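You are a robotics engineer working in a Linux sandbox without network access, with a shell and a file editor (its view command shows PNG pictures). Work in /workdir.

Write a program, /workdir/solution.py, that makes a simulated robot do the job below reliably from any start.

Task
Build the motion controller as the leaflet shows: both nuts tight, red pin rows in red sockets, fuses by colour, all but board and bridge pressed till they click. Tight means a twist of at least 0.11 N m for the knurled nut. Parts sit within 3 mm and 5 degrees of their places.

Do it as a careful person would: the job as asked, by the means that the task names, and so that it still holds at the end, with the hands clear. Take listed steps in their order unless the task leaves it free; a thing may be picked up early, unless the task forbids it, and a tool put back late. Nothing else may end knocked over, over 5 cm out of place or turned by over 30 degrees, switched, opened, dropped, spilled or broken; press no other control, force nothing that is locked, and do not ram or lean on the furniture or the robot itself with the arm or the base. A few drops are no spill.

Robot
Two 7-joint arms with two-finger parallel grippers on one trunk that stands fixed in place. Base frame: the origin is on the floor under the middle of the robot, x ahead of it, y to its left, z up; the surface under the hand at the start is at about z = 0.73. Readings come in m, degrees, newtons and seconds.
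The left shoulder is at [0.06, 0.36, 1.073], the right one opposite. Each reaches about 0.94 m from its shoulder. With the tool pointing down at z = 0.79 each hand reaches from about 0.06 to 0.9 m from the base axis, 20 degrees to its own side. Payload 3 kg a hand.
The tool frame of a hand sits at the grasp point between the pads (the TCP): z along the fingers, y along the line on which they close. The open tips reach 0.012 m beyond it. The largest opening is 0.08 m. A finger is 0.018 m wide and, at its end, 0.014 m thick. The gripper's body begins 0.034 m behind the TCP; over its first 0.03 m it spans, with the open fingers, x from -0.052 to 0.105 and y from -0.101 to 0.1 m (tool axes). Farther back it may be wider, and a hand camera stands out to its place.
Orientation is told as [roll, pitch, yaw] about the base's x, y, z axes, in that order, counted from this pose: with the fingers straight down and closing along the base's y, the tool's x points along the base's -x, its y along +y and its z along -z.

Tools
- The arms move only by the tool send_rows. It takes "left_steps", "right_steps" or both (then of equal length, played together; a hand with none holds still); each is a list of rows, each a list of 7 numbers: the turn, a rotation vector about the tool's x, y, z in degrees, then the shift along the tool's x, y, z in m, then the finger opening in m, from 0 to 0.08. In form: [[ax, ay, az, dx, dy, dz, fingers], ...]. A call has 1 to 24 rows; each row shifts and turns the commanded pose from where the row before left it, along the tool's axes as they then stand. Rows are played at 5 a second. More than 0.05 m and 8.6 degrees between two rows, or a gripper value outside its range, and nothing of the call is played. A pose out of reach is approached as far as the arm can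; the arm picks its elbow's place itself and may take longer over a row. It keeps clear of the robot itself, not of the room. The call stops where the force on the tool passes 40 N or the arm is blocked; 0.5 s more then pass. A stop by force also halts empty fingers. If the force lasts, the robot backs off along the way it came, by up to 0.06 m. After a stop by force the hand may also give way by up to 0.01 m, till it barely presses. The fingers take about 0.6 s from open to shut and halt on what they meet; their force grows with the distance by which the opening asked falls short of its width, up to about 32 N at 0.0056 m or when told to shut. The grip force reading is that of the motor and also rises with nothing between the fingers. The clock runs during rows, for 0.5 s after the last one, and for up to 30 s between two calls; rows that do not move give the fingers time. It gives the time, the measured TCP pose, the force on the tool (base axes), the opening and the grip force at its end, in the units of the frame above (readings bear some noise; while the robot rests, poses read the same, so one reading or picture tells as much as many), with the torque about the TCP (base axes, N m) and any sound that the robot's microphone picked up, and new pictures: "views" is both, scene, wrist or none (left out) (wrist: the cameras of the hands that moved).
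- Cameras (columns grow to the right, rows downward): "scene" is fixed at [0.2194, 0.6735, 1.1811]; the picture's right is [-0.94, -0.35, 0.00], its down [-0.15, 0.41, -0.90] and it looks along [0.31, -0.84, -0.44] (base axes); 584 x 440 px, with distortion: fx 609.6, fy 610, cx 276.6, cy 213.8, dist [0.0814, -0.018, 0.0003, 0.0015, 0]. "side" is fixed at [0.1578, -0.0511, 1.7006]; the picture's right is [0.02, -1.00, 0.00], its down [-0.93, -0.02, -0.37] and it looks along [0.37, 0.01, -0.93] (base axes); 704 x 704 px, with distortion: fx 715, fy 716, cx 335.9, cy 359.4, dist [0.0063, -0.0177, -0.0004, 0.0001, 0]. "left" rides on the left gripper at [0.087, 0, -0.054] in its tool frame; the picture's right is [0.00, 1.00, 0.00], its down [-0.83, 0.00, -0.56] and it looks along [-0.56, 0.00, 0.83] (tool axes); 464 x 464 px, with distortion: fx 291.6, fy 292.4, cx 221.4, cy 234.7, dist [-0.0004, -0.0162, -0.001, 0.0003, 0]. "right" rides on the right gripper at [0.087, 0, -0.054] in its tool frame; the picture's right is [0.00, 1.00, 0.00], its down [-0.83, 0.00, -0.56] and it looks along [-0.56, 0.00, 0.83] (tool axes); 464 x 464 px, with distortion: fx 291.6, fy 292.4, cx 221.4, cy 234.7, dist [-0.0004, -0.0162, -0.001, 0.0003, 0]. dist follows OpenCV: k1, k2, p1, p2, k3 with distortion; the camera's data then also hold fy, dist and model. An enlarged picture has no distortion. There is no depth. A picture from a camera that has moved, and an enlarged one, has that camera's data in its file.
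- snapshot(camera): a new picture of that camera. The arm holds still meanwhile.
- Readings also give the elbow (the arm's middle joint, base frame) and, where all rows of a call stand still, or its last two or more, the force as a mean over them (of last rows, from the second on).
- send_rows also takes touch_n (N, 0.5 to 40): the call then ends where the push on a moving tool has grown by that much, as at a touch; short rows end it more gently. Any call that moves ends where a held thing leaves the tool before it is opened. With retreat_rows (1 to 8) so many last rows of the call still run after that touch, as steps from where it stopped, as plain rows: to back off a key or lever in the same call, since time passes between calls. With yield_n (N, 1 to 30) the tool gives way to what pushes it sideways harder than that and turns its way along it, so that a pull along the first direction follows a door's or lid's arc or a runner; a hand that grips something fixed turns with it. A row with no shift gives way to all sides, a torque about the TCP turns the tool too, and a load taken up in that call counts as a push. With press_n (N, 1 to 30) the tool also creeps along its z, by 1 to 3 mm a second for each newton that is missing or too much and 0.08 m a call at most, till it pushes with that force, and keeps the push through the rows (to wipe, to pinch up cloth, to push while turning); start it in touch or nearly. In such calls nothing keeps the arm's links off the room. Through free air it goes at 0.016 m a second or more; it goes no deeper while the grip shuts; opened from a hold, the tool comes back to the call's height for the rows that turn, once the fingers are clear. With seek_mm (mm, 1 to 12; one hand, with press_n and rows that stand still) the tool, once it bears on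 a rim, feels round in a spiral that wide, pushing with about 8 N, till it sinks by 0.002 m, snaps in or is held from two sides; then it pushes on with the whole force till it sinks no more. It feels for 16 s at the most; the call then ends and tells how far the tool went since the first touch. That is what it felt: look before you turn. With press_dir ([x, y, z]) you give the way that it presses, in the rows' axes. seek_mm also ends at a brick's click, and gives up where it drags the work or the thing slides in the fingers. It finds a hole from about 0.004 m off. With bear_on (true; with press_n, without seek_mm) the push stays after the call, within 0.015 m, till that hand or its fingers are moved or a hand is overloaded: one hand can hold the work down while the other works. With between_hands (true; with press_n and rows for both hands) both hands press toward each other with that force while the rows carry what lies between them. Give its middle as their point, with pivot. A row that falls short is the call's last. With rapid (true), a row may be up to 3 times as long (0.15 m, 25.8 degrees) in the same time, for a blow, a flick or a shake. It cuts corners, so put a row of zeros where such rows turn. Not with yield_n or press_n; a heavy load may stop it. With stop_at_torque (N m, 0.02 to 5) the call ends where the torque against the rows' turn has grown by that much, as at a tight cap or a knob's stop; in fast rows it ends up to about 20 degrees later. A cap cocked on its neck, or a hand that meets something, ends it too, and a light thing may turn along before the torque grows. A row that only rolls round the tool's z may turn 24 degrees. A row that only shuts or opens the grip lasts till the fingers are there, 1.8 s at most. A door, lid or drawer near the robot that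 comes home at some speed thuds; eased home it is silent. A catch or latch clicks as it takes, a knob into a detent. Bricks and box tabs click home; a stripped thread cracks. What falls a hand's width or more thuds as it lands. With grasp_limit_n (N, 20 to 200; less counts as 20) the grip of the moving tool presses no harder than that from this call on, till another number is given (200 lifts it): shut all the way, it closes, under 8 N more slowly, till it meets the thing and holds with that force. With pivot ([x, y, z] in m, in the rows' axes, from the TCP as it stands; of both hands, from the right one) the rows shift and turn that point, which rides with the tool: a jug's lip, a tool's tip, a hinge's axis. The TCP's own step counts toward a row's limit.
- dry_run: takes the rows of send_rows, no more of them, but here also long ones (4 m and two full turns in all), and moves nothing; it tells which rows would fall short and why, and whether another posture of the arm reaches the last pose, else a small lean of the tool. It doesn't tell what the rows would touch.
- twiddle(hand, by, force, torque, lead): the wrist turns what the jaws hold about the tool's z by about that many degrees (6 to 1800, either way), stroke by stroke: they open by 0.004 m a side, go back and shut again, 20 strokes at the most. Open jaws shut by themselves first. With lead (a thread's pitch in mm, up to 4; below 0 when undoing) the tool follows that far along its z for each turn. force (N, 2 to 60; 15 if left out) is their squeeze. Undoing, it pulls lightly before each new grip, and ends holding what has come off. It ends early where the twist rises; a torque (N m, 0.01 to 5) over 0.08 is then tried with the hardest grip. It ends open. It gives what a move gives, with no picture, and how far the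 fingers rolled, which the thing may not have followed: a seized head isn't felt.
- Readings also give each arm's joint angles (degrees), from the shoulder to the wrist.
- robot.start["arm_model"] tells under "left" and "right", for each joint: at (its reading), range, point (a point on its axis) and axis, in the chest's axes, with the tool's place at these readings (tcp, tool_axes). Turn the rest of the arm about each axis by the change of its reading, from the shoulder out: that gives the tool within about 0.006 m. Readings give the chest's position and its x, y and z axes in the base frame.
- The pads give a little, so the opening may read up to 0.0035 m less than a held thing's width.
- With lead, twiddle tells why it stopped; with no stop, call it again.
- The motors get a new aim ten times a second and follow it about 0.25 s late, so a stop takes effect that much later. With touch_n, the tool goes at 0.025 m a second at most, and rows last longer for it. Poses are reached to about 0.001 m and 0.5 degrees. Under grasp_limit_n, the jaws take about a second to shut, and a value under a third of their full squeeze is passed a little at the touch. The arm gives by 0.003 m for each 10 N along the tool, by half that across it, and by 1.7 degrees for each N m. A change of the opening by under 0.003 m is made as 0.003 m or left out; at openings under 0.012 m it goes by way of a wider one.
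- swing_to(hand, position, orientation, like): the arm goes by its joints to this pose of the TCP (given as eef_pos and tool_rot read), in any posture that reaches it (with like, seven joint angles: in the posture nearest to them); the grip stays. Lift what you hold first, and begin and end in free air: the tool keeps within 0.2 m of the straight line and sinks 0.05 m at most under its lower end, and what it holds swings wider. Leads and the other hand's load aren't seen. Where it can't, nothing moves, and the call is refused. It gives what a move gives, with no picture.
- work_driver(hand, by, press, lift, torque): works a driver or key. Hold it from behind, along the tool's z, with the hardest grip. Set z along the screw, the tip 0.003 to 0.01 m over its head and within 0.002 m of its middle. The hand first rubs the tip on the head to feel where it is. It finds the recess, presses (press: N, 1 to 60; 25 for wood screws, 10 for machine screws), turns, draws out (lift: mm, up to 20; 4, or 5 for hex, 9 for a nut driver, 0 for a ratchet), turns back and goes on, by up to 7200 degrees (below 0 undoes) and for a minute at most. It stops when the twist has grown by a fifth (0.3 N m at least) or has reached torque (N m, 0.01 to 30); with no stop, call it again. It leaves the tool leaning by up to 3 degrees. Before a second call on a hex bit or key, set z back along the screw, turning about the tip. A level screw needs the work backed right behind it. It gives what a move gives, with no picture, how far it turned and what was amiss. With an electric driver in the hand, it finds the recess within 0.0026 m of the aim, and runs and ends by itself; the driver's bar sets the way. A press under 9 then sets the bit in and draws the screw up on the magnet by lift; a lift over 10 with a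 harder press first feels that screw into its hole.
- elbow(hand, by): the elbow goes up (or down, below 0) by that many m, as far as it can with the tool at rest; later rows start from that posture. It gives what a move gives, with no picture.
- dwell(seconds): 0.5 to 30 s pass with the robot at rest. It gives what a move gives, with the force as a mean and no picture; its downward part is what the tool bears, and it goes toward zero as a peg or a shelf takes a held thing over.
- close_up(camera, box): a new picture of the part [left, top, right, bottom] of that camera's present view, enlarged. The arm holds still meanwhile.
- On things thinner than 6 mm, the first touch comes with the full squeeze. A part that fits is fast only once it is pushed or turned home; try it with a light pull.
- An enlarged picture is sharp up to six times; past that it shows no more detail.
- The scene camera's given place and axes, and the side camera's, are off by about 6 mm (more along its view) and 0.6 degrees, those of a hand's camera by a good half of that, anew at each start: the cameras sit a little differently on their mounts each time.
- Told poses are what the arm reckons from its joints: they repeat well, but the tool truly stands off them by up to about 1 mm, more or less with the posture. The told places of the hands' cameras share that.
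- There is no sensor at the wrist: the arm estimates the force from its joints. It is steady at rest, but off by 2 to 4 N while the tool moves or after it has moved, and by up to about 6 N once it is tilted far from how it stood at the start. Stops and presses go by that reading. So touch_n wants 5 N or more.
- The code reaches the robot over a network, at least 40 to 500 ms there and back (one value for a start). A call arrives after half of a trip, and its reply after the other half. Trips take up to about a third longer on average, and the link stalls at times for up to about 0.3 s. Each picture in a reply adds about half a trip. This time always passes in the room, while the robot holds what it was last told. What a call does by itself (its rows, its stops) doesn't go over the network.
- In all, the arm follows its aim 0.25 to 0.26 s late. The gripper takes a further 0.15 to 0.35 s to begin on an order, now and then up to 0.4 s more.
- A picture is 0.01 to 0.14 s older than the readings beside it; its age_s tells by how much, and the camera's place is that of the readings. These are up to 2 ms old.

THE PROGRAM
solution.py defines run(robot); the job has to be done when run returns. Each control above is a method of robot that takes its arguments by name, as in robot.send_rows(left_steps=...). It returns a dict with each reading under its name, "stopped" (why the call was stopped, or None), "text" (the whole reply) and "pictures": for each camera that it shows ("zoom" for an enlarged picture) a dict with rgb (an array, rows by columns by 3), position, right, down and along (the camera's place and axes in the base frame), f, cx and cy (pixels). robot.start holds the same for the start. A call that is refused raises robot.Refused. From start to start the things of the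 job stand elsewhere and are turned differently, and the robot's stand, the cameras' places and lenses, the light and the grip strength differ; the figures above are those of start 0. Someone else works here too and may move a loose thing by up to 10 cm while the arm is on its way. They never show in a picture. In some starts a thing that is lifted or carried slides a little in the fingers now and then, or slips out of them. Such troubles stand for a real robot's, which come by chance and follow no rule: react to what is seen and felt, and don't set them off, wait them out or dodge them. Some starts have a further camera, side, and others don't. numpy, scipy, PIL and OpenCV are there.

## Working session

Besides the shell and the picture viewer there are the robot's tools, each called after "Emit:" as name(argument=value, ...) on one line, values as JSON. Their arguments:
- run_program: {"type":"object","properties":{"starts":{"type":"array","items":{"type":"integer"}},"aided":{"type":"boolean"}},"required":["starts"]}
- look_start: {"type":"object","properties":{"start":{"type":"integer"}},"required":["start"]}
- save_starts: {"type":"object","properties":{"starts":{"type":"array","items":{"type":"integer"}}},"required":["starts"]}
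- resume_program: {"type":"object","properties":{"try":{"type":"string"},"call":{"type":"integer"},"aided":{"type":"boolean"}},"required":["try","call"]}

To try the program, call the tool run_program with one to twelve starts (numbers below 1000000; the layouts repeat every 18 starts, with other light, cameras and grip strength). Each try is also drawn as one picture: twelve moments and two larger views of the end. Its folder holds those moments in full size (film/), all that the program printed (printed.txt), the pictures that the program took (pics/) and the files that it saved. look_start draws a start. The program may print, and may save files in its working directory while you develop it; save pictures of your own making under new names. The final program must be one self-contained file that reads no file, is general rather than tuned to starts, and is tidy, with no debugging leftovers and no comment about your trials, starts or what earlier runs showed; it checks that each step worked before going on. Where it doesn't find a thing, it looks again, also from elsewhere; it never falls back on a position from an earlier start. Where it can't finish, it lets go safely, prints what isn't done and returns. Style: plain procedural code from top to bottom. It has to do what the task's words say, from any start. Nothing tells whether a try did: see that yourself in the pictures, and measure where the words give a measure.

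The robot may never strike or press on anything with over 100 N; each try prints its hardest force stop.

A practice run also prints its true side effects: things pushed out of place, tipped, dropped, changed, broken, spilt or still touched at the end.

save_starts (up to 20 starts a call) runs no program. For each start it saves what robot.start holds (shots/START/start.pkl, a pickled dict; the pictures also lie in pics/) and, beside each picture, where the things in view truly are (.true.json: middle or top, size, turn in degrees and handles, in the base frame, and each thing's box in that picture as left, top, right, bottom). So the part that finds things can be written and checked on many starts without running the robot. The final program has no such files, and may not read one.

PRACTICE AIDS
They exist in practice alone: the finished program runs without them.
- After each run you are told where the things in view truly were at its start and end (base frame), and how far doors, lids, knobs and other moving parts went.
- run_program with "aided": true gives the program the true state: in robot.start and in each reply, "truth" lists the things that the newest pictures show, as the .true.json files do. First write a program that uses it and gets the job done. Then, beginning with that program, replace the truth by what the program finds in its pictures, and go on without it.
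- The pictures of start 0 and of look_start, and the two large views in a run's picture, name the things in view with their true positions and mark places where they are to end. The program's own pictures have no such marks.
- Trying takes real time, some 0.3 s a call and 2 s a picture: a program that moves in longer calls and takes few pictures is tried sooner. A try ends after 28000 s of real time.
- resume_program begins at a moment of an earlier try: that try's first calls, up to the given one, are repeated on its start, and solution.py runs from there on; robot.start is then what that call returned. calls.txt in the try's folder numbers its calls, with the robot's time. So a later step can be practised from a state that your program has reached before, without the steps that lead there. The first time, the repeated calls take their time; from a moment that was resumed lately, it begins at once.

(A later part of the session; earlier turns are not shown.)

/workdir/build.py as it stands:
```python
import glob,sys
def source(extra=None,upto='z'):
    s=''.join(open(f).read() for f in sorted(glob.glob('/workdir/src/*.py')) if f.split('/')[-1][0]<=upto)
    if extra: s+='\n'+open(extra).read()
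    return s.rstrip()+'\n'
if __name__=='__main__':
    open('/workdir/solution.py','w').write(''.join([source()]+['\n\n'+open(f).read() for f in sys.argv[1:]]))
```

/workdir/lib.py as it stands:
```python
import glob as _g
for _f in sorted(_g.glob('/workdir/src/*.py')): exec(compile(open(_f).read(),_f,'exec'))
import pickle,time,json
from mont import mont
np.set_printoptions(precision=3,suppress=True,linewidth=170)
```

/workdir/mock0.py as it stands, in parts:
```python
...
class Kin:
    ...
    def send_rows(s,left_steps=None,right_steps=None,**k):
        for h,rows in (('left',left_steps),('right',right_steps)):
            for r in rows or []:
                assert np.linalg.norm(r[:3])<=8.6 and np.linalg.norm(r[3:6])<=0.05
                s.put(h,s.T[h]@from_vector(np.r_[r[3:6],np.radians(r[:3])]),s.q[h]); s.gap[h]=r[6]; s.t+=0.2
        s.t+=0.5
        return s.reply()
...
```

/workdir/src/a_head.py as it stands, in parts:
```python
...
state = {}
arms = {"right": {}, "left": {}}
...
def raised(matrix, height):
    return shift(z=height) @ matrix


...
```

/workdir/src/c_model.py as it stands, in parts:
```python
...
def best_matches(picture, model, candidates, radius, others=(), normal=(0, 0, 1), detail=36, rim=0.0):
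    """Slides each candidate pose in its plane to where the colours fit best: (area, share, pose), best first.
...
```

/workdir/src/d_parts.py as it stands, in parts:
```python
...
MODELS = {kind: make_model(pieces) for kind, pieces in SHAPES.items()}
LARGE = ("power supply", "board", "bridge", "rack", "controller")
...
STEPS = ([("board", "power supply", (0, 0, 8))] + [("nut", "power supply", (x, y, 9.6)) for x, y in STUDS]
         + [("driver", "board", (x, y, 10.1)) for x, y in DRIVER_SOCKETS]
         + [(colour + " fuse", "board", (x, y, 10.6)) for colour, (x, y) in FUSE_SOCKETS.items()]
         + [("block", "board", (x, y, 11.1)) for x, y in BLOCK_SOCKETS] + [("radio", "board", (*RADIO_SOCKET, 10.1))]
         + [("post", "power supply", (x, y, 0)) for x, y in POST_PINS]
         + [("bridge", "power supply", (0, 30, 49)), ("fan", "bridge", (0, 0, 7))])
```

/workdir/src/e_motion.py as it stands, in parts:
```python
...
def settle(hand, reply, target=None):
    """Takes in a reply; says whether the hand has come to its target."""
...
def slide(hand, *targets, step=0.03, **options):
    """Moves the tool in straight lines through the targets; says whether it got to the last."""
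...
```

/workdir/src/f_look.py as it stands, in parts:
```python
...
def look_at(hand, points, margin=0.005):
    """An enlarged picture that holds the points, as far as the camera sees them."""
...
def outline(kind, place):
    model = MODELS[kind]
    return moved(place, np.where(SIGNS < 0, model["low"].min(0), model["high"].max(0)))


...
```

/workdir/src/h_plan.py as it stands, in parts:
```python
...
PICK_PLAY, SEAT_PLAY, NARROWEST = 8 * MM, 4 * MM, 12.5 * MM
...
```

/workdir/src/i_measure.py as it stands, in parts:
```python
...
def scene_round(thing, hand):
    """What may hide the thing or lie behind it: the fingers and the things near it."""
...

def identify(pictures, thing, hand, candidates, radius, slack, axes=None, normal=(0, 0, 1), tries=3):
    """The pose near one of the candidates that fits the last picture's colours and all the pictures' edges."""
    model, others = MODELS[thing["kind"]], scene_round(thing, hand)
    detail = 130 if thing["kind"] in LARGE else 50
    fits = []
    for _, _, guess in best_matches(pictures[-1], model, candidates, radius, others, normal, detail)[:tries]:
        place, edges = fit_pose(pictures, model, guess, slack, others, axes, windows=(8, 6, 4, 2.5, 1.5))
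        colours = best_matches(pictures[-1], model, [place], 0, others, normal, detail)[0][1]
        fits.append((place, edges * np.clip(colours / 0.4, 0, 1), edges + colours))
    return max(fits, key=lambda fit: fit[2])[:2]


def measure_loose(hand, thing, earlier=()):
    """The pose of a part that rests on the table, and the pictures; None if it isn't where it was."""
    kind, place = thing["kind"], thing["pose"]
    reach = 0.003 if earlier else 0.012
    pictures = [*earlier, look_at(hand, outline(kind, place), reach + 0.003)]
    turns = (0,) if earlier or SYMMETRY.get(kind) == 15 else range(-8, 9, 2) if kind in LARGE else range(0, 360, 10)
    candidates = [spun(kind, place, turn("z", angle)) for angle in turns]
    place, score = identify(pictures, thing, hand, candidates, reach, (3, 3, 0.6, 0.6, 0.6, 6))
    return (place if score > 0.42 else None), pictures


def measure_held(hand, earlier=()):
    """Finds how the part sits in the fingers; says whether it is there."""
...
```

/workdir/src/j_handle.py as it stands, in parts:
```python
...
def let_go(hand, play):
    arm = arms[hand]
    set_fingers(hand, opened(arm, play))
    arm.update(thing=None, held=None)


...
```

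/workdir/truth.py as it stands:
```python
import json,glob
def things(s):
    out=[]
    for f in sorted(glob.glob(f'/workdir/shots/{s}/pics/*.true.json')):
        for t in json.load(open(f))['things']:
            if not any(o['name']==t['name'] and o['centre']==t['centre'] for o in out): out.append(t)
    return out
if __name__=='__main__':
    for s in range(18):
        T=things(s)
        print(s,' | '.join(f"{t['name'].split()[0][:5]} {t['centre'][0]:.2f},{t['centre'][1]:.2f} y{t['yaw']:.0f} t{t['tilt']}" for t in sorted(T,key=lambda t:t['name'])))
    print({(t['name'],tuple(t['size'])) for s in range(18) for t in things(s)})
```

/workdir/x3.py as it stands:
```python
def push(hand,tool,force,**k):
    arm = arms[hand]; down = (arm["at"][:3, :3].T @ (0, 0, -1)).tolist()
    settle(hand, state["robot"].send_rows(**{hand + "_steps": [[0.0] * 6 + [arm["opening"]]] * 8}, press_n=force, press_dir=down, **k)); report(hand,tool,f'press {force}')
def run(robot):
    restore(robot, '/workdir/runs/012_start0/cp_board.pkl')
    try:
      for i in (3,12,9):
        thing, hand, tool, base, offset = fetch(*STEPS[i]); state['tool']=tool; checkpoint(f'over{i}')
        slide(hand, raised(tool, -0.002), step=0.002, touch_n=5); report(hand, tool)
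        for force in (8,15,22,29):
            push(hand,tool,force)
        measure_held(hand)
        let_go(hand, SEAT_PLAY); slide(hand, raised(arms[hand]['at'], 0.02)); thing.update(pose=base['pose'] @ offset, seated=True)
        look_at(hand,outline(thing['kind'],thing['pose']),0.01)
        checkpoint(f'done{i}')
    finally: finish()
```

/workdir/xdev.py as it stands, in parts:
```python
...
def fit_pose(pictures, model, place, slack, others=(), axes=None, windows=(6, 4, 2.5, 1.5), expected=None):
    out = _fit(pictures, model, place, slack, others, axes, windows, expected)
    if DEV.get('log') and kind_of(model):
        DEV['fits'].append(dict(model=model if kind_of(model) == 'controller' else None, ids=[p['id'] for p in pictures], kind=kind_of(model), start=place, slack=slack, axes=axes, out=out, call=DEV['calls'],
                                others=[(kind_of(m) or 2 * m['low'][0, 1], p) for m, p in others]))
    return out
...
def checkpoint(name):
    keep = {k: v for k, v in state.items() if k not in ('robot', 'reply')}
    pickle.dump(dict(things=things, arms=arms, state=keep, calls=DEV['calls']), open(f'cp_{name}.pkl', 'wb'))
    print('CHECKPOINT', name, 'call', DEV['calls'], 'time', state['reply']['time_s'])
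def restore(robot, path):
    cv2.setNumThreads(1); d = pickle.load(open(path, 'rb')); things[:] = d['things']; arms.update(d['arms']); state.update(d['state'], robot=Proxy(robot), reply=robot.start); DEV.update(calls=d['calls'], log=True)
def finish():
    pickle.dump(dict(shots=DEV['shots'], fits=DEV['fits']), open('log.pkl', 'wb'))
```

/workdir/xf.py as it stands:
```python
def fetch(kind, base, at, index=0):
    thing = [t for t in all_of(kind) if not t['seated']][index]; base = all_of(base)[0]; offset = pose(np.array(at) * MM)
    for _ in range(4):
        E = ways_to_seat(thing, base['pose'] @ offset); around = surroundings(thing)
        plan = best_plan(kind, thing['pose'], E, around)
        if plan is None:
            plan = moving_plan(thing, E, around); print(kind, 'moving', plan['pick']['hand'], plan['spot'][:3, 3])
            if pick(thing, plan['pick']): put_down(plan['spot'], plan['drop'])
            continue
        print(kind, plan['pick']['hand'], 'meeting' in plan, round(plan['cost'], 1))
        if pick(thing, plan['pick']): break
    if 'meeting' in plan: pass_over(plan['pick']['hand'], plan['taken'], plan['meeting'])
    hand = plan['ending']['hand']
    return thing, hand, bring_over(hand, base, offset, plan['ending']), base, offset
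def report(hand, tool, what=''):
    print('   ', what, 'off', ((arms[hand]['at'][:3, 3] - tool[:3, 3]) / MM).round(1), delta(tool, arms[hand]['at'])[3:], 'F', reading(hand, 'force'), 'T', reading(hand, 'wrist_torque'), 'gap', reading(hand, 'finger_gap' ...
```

View /workdir/v/a.jpg

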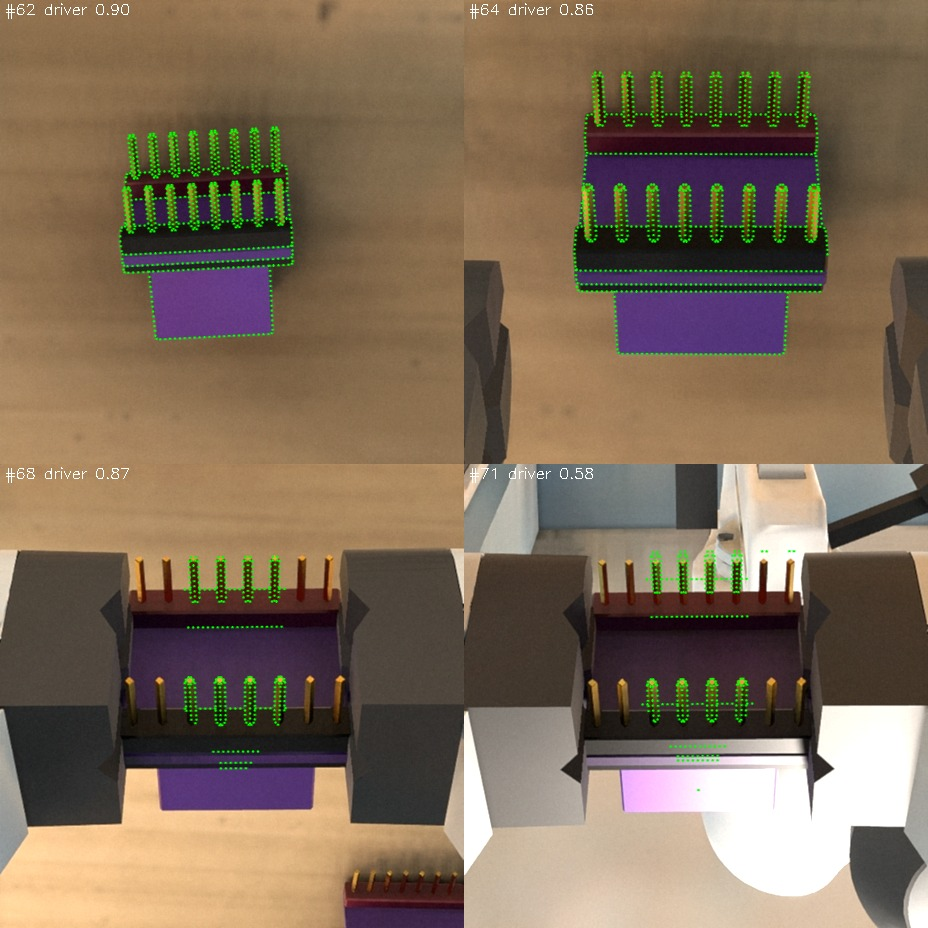

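```bash
cd /workdir; cat > ed.py <<'EOF'
import re
def sub(f,a,b):
    s=open(f).read(); assert a in s,(f,a); open(f,'w').write(s.replace(a,b))
def between(f,a,b,new):
    s=open(f).read(); i=s.index(a); j=s.index(b,i+1) if b else len(s); open(f,'w').write(s[:i]+new+s[j:])
EOF
python3 - <<'EOF'
from ed import *
sub('xdev.py',"2 * m['low'][0, 1]","-2 * m['high'][0, 1]")
between('src/i_measure.py','def identify','def measure_loose','''def identify(pictures, thing, hand, candidates, radius, slack, axes=None, normal=(0, 0, 1), tries=2):
    """The pose, at or near the thing's own or a candidate, that fits the pictures best, and its score."""
    model, others = MODELS[thing["kind"]], scene_round(thing, hand)
    detail = 130 if thing["kind"] in LARGE else 50
    matches = best_matches(pictures[-1], model, candidates, radius, others, normal, detail)[:tries] if radius else []
    fits = []
    for guess in [thing["pose"]] + [match[2] for match in matches]:
        place, edges = fit_pose(pictures, model, guess, slack, others, axes, windows=(8, 6, 4, 2.5, 1.5))
        colours = best_matches(pictures[-1], model, [place], 0, others, normal, detail)[0][1]
        fits.append((place, edges * np.clip(0.75 + colours, 0.4, 1), edges + colours / 2))
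    return max(fits, key=lambda fit: fit[2])[:2]


''')
EOF
python3 build.py xdev.py xf.py x3.py
```

```text
(no output)
```

Emit:
resume_program(try="012_start0", call=59)

```text
start 0: the program crashed; ended at 118 s after 40 calls; force stops 0; side effects: none; picture: runs/019_start0/film.png
truly, at the start (base frame, m): power supply middle [0.503, -0.131, 0.755], turned -90.0 degrees; control board middle [0.603, 0.095, 0.742], turned -70.0 degrees; fan bridge middle [0.383, -0.11, 0.736], turned 91.0 degrees; stepper driver middle [0.442, 0.121, 0.737], turned -56.0 degrees; stepper driver middle [0.569, 0.26, 0.737], turned -10.0 degrees; stepper driver middle [0.469, 0.238, 0.737], turned -176.0 degrees; stepper driver middle [0.38, 0.204, 0.737], turned -178.0 degrees; stepper driver middle [0.423, 0.058, 0.737], turned 23.0 degrees; stepper driver middle [0.385, 0.156, 0.737], turned 66.0 degrees; radio module middle [0.392, -0.346, 0.738], turned 6.0 degrees; ten amp fuse middle [0.579, -0.39, 0.733], turned -101.0 degrees; fifteen amp fuse middle [0.621, -0.211, 0.733], turned 50.0 degrees; twenty amp fuse middle [0.665, -0.327, 0.745], turned -89.0 degrees; terminal block middle [0.488, -0.268, 0.736], turned 58.0 degrees; terminal block middle [0.671, -0.121, 0.736], turned 108.0 degrees; terminal block middle [0.61, -0.091, 0.736], turned -112.0 degrees
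truly, at the end (base frame, m): power supply middle [0.503, -0.131, 0.755], turned -90.0 degrees; control board middle [0.507, -0.132, 0.782], turned -90.0 degrees; fan bridge middle [0.383, -0.11, 0.736], turned 91.0 degrees; stepper driver middle [0.442, 0.121, 0.737], turned -56.0 degrees; stepper driver middle [0.569, 0.26, 0.737], turned -10.0 degrees; stepper driver middle [0.538, -0.072, 0.787], turned -90.0 degrees; stepper driver middle [0.38, 0.204, 0.737], turned -178.0 degrees; stepper driver middle [0.423, 0.058, 0.737], turned 23.0 degrees; stepper driver middle [0.385, 0.156, 0.737], turned 66.0 degrees; radio module middle [0.392, -0.346, 0.738], turned 6.0 degrees; ten amp fuse middle [0.579, -0.39, 0.733], turned -101.0 degrees; fifteen amp fuse middle [0.621, -0.211, 0.733], turned 50.0 degrees; twenty amp fuse middle [0.665, -0.327, 0.745], turned -89.0 degrees; terminal block middle [0.488, -0.268, 0.736], turned 58.0 degrees; terminal block middle [0.671, -0.121, 0.736], turned 108.0 degrees; terminal block middle [0.61, -0.091, 0.736], turned -112.0 degrees
driver right True 4.1
  #62 measure_loose right [ 0.1  3.6 -0.5  2.6  0.2 -0.5] 0.88
  #64 measure_loose right [-0.8 -0.   0.4 -0.1  0.  -0. ] 0.73
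  #68 measure_held right [ 0.3  0.  -0.6 -0.3  0.   0.1] 0.88
  #71 measure_held right [ 0.1  0.  -0.1 -0.1  0.2  0.1] 0.80
  #74 pass_over left [ 1.1 -1.9 -0.3 -0.1 -0.3 -0.1] 0.86
  #76 pass_over left [ 0.2  0.3 -0.3  0.1  0.3  0. ] 0.72
  #82 measure_held left [-0.5  0.   0.4 -0.2 -0.9  0.1] 0.92
  #84 measure_held left [-0.2  0.   0.2 -0.   0.2 -0.1] 0.90
  #85 measure_controller left [ 0.9 -1.8  0.7 -0.2 -0.1 -0.3] 0.85
  #87 measure_held left [ 0.1 -0.  -0.1  0.1  0.3  0. ] 0.82
  #89 measure_controller left [-0.   0.1  0.1 -0.1  0.   0. ] 0.80
CHECKPOINT over3 call 90 time 103.8
  #91 send_rows STOPPED: stopped in row 5 (left hand): the force on the tool changed by as much as was asked
     off [0.1 0.  1.4] [ 0.2  0.3 -0.1] F [-0.5 -1.   1.7] T [ 0.14 -0.06 -0.04] gap 0.0141
    press 8 off [ 0.4 -0.1  1.2] [ 0.1  0.2 -0.1] F [-1.9 -0.6  9.2] T [ 0.15 -0.06 -0.09] gap 0.0141
    press 15 off [ 0.4 -0.2  1.1] [0.1 0.2 0. ] F [-3.9  1.5 15. ] T [ 0.19 -0.01 -0.11] gap 0.0141
  #94 {'heard': 'snap'}
    press 22 off [0.4 0.  0.1] [ 0.1  0.2 -0.1] F [-7.8  6.4 22.4] T [ 0.16  0.   -0.07] gap 0.0141
    press 29 off [ 0.4 -0.5 -1.8] [ 0.   0.1 -0.1] F [-8.4  6.  28.2] T [ 0.24  0.   -0.06] gap 0.0141
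  #96 measure_held left [-0.8  0.   2.2 -0.  -0.1  0.1] 0.82
CHECKPOINT done3 call 99 time 117.8
Traceback (most recent call last):
  File "solution.py", line 1752, in run
    thing, hand, tool, base, offset = fetch(*STEPS[i]); state['tool']=tool; checkpoint(f'over{i}')
                                      ~~~~~^^^^^^^^^^^
  File "solution.py", line 1733, in fetch
    plan = moving_plan(thing, E, around); print(kind, 'moving', plan['pick']['hand'], plan['spot'][:3, 3])
                                                                ~~~~^^^^^^^^
TypeError: 'NoneType' object is not subscriptable
```

```bash
cd /workdir; python3 - <<'EOF'
from truth import things
for s in range(18):
    T=things(s); print(s,[(t['name'].split()[0],round(t['centre'][2],3),t['tilt']) for t in T if 'fuse' in t['name'] and abs(t['centre'][2]-0.733)>0.0007 or ('fuse' in t['name'] and abs(t['tilt']-90)>4)])
print({(t['name'],t['tilt']) for s in range(18) for t in things(s) if 'fuse' not in t['name']})
EOF
cat > x3.py <<'EOF'
def push(hand,tool,force,**k):
    arm = arms[hand]; down = (arm["at"][:3, :3].T @ (0, 0, -1)).tolist()
    settle(hand, state["robot"].send_rows(**{hand + "_steps": [[0.0] * 6 + [arm["opening"]]] * 6}, press_n=force, press_dir=down, **k)); report(hand,tool,f'press {force}')
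def run(robot):
    restore(robot, '/workdir/runs/019_start0/cp_done3.pkl')
    try:
      for i,j in ((9,0),(12,1),(15,0),(16,0),(17,0),(18,0),(19,0)):
        thing, hand, tool, base, offset = fetch(*STEPS[i],j); state['tool']=tool; checkpoint(f'over{i}')
        slide(hand, raised(tool, -0.002), step=0.002, touch_n=5); report(hand, tool)
        for force in (8,13,18,24,30) if i!=18 else (6,):
            if 'heard' in state['reply']: break
            push(hand,tool,force)
        measure_held(hand)
        let_go(hand, SEAT_PLAY); slide(hand, raised(arms[hand]['at'], 0.02)); thing.update(pose=base['pose'] @ offset, seated=True)
        look_at(hand,outline(thing['kind'],thing['pose']),0.01)
        checkpoint(f'done{i}')
    finally: finish()
EOF
python3 build.py xdev.py xf.py x3.py
```

```text
0 [('twenty', 0.745, 0)]
1 [('twenty', 0.737, 88)]
2 []
3 []
4 [('twenty', 0.736, 84)]
5 []
6 []
7 [('ten', 0.734, 97), ('twenty', 0.735, 88)]
8 []
9 [('fifteen', 0.735, 97)]
10 []
11 [('twenty', 0.734, 97)]
12 [('fifteen', 0.745, 0)]
13 []
14 [('twenty', 0.734, 80)]
15 []
16 []
17 [('twenty', 0.745, 0)]
{('control board', 0), ('power supply', 0), ('fan bridge', 0), ('radio module', 0), ('stepper driver', 103), ('terminal block', 90)}
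```

Emit:
resume_program(try="019_start0", call=99)

```text
start 0: the program crashed; ended at 241 s after 86 calls; force stops 0; side effects: none; picture: runs/020_start0/film.png
truly, at the start (base frame, m): power supply middle [0.503, -0.131, 0.755], turned -90.0 degrees; control board middle [0.603, 0.095, 0.742], turned -70.0 degrees; fan bridge middle [0.383, -0.11, 0.736], turned 91.0 degrees; stepper driver middle [0.442, 0.121, 0.737], turned -56.0 degrees; stepper driver middle [0.569, 0.26, 0.737], turned -10.0 degrees; stepper driver middle [0.469, 0.238, 0.737], turned -176.0 degrees; stepper driver middle [0.38, 0.204, 0.737], turned -178.0 degrees; stepper driver middle [0.423, 0.058, 0.737], turned 23.0 degrees; stepper driver middle [0.385, 0.156, 0.737], turned 66.0 degrees; radio module middle [0.392, -0.346, 0.738], turned 6.0 degrees; ten amp fuse middle [0.579, -0.39, 0.733], turned -101.0 degrees; fifteen amp fuse middle [0.621, -0.211, 0.733], turned 50.0 degrees; twenty amp fuse middle [0.665, -0.327, 0.745], turned -89.0 degrees; terminal block middle [0.488, -0.268, 0.736], turned 58.0 degrees; terminal block middle [0.671, -0.121, 0.736], turned 108.0 degrees; terminal block middle [0.61, -0.091, 0.736], turned -112.0 degrees
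truly, at the end (base frame, m): power supply middle [0.503, -0.131, 0.755], turned -90.0 degrees; control board middle [0.507, -0.132, 0.782], turned -90.0 degrees; fan bridge middle [0.383, -0.11, 0.736], turned 91.0 degrees; stepper driver middle [0.442, 0.121, 0.737], turned -56.0 degrees; stepper driver middle [0.569, 0.26, 0.737], turned -10.0 degrees; stepper driver middle [0.538, -0.072, 0.787], turned -90.0 degrees; stepper driver middle [0.38, 0.204, 0.737], turned -178.0 degrees; stepper driver middle [0.423, 0.058, 0.737], turned 23.0 degrees; stepper driver middle [0.385, 0.156, 0.737], turned 66.0 degrees; radio module middle [0.392, -0.346, 0.738], turned 6.0 degrees; ten amp fuse middle [0.503, -0.083, 0.788], turned -90.0 degrees; fifteen amp fuse middle [0.621, -0.211, 0.733], turned 50.0 degrees; twenty amp fuse middle [0.665, -0.327, 0.745], turned -89.0 degrees; terminal block middle [0.488, -0.268, 0.736], turned 58.0 degrees; terminal block middle [0.468, -0.076, 0.785], turned -90.0 degrees; terminal block middle [0.61, -0.091, 0.736], turned -112.0 degrees
1 0.2] F [-0.5 -1.5 23. ] T [ 0.12  0.16 -0.02] gap 0.0044
    press 30 off [ 2.5 -4.7  3.6] [0.5 0.1 0.4] F [-1.2 -1.4 30.3] T [ 0.17  0.22 -0.11] gap 0.0044
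  #140 measure_held left [-5.4 -0.3  1.1  0.2 15.9 -0.9] 0.53
CHECKPOINT done9 call 143 time 182.2
block right True 4.2
  #148 measure_loose right [ 1.3  0.4 -0.8  0.   1.1 -0. ] 1.00
  #150 measure_loose right [-0.  -0.  -0.8 -0.1 -0.  -0.1] 0.79
  #154 measure_held right [ 0.1  0.   1.8 -1.6 -0.   0.1] 0.79
  #157 measure_held right [ 0.  -0.3  0.5 -0.1  0.3  0.1] 0.90
  #160 pass_over left [ 0.7  1.8 -3.3  1.6  0.   0.1] 0.98
  #162 pass_over left [-0.1 -0.1 -0.7  0.1  0.2 -0.1] 0.86
  #168 measure_held left [ 0.3  0.1 -0.1  0.2 -0.1 -0.1] 1.00
  #170 measure_held left [-0.3  0.   0.2  0.2 -0.   0. ] 1.00
  #171 measure_controller left [ 0.1  0.   0.1 -0.1 -0.1  0.1] 0.80
  #173 measure_held left [-0.  -0.  -0.  -0.2 -0.1 -0.1] 0.99
  #175 measure_controller left [ 0.2  0.3  0.3 -0.2 -0.1 -0. ] 0.72
CHECKPOINT over12 call 176 time 229.2
  #177 send_rows STOPPED: stopped in row 6 (left hand): the force on the tool changed by as much as was asked
     off [0.3 0.5 1.9] [ 0.1  0.  -0.2] F [-0.7  1.2  1.7] T [-0.2  -0.03 -0.03] gap 0.0121
    press 8 off [0.5 0.3 1.8] [ 0.1  0.  -0.1] F [-2.3  3.   8. ] T [-0.15 -0.02 -0.04] gap 0.0121
    press 13 off [0.4 0.3 1.7] [-0.1 -0.1 -0.2] F [-0.9  2.6 11.5] T [-0.16 -0.06 -0.01] gap 0.0121
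  #180 {'heard': 'snap'}
    press 18 off [-0.1  0.5  0.7] [-0.1 -0.2 -0.2] F [-6.4  7.2 19.4] T [-0.22 -0.03  0.01] gap 0.0121
  #181 measure_held left [ 0.1  0.   0.   0.1  0.  -0. ] 0.97
CHECKPOINT done12 call 184 time 239.2
radio left False 2.8
Traceback (most recent call last):
  File "solution.py", line 1752, in run
    thing, hand, tool, base, offset = fetch(*STEPS[i],j); state['tool']=tool; checkpoint(f'over{i}')
                                      ~~~~~^^^^^^^^^^^^^
  File "solution.py", line 1737, in fetch
    if pick(thing, plan['pick']): break
       ~~~~^^^^^^^^^^^^^^^^^^^^^
  File "solution.py", line 1577, in pick
    swing(hand, way["start"], way["angles"])
    ~~~~~^^^^^^^^^^^^^^^^^^^^^^^^^^^^^^^^^^^
  File "solution.py", line 850, in swing
    raise Trouble(f"the {hand} arm has no free way")
<run_path>.Trouble: the left arm has no free way
```

```bash
cd /workdir; head -24 runs/020_start0/printed.txt
```

```text
red fuse right True 6.8
  #102 measure_loose right [-0.7  0.1  2.6  0.3  0.1 -0.1] 0.84
  #104 measure_loose right [ 0.1 -0.4  0.1 -0.9 -0.1 -0.1] 0.73
  #108 measure_held right [-0.1  0.5 -0.6  0.2  0.2  0.1] 0.82
  #113 measure_held right [-0.   0.3 -0.3  0.1  0.3  0.2] 0.92
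  #116 pass_over left [ 3.2 -0.3  1.1 -0.5 -1.2 -0.3] 0.87
  #118 pass_over left [ 0.4  0.   0.2  0.3 -0.9  0. ] 0.84
  #124 measure_held left [ 2.2  0.2 -0.   2.  -5.7 -0.1] 0.68
  #126 measure_held left [ 0.3  0.1  0.2  0.7  0.2 -0.2] 0.75
  #127 measure_controller left [ 0.2  0.5 -0.3 -0.1  0.1 -0.1] 0.79
  #130 measure_held left [-0.4 -0.  -0.3 -0.1  0.1 -0.1] 0.72
  #132 measure_controller left [-0.1 -0.1 -0.3  0.2  0.1 -0. ] 0.80
CHECKPOINT over9 call 133 time 168.5
  #134 send_rows STOPPED: stopped in row 3 (left hand): the force on the tool changed by as much as was asked
     off [ 1.1 -0.4  8.5] [0.  0.1 0.1] F [-0.4 -0.2  0.2] T [-0.19  0.06 -0.01] gap 0.0044
    press 8 off [ 1.5 -0.6  8.4] [0.3 0.  0.1] F [0.6 0.8 7.9] T [-0.09  0.09  0.01] gap 0.0044
    press 13 off [ 1.5 -1.8  6.9] [0.3 0.1 0.1] F [-0.8  0.  12.7] T [-0.09  0.18 -0.05] gap 0.0044
    press 18 off [ 1.5 -3.5  4.9] [0.4 0.1 0.2] F [-0.3 -1.4 17.1] T [ 0.03  0.14 -0.04] gap 0.0044
    press 24 off [ 1.5 -3.8  4.6] [0.5 0.1 0.2] F [-0.5 -1.5 23. ] T [ 0.12  0.16 -0.02] gap 0.0044
    press 30 off [ 2.5 -4.7  3.6] [0.5 0.1 0.4] F [-1.2 -1.4 30.3] T [ 0.17  0.22 -0.11] gap 0.0044
  #140 measure_held left [-5.4 -0.3  1.1  0.2 15.9 -0.9] 0.53
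CHECKPOINT done9 call 143 time 182.2
block right True 4.2
  #148 measure_loose right [ 1.3  0.4 -0.8  0.   1.1 -0. ] 1.00
```

```bash
cd /workdir; python3 lg.py 020 104 108 118 124 130 132 140 143 184
```

```text
(no output)
```

View /workdir/v/a.jpg

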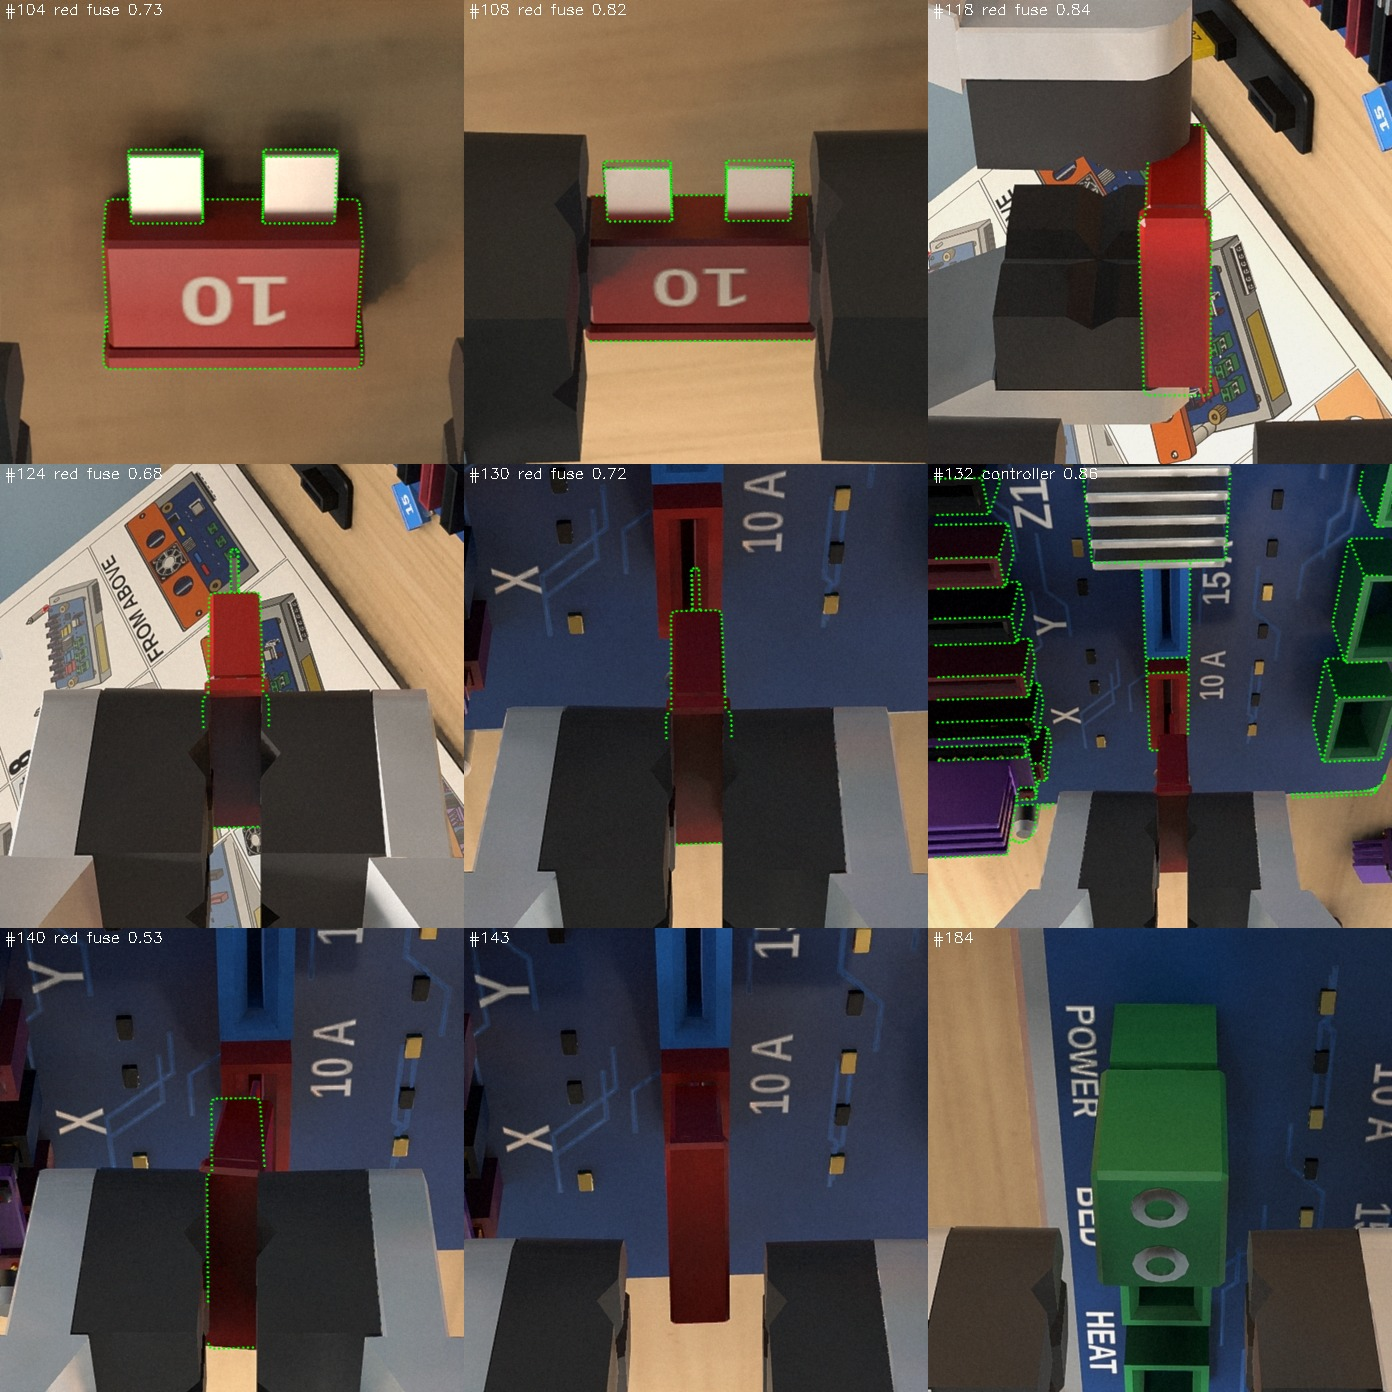

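```bash
cd /workdir; python3 lg.py 020 150 154 157 160 162 168
```

```text
(no output)
```

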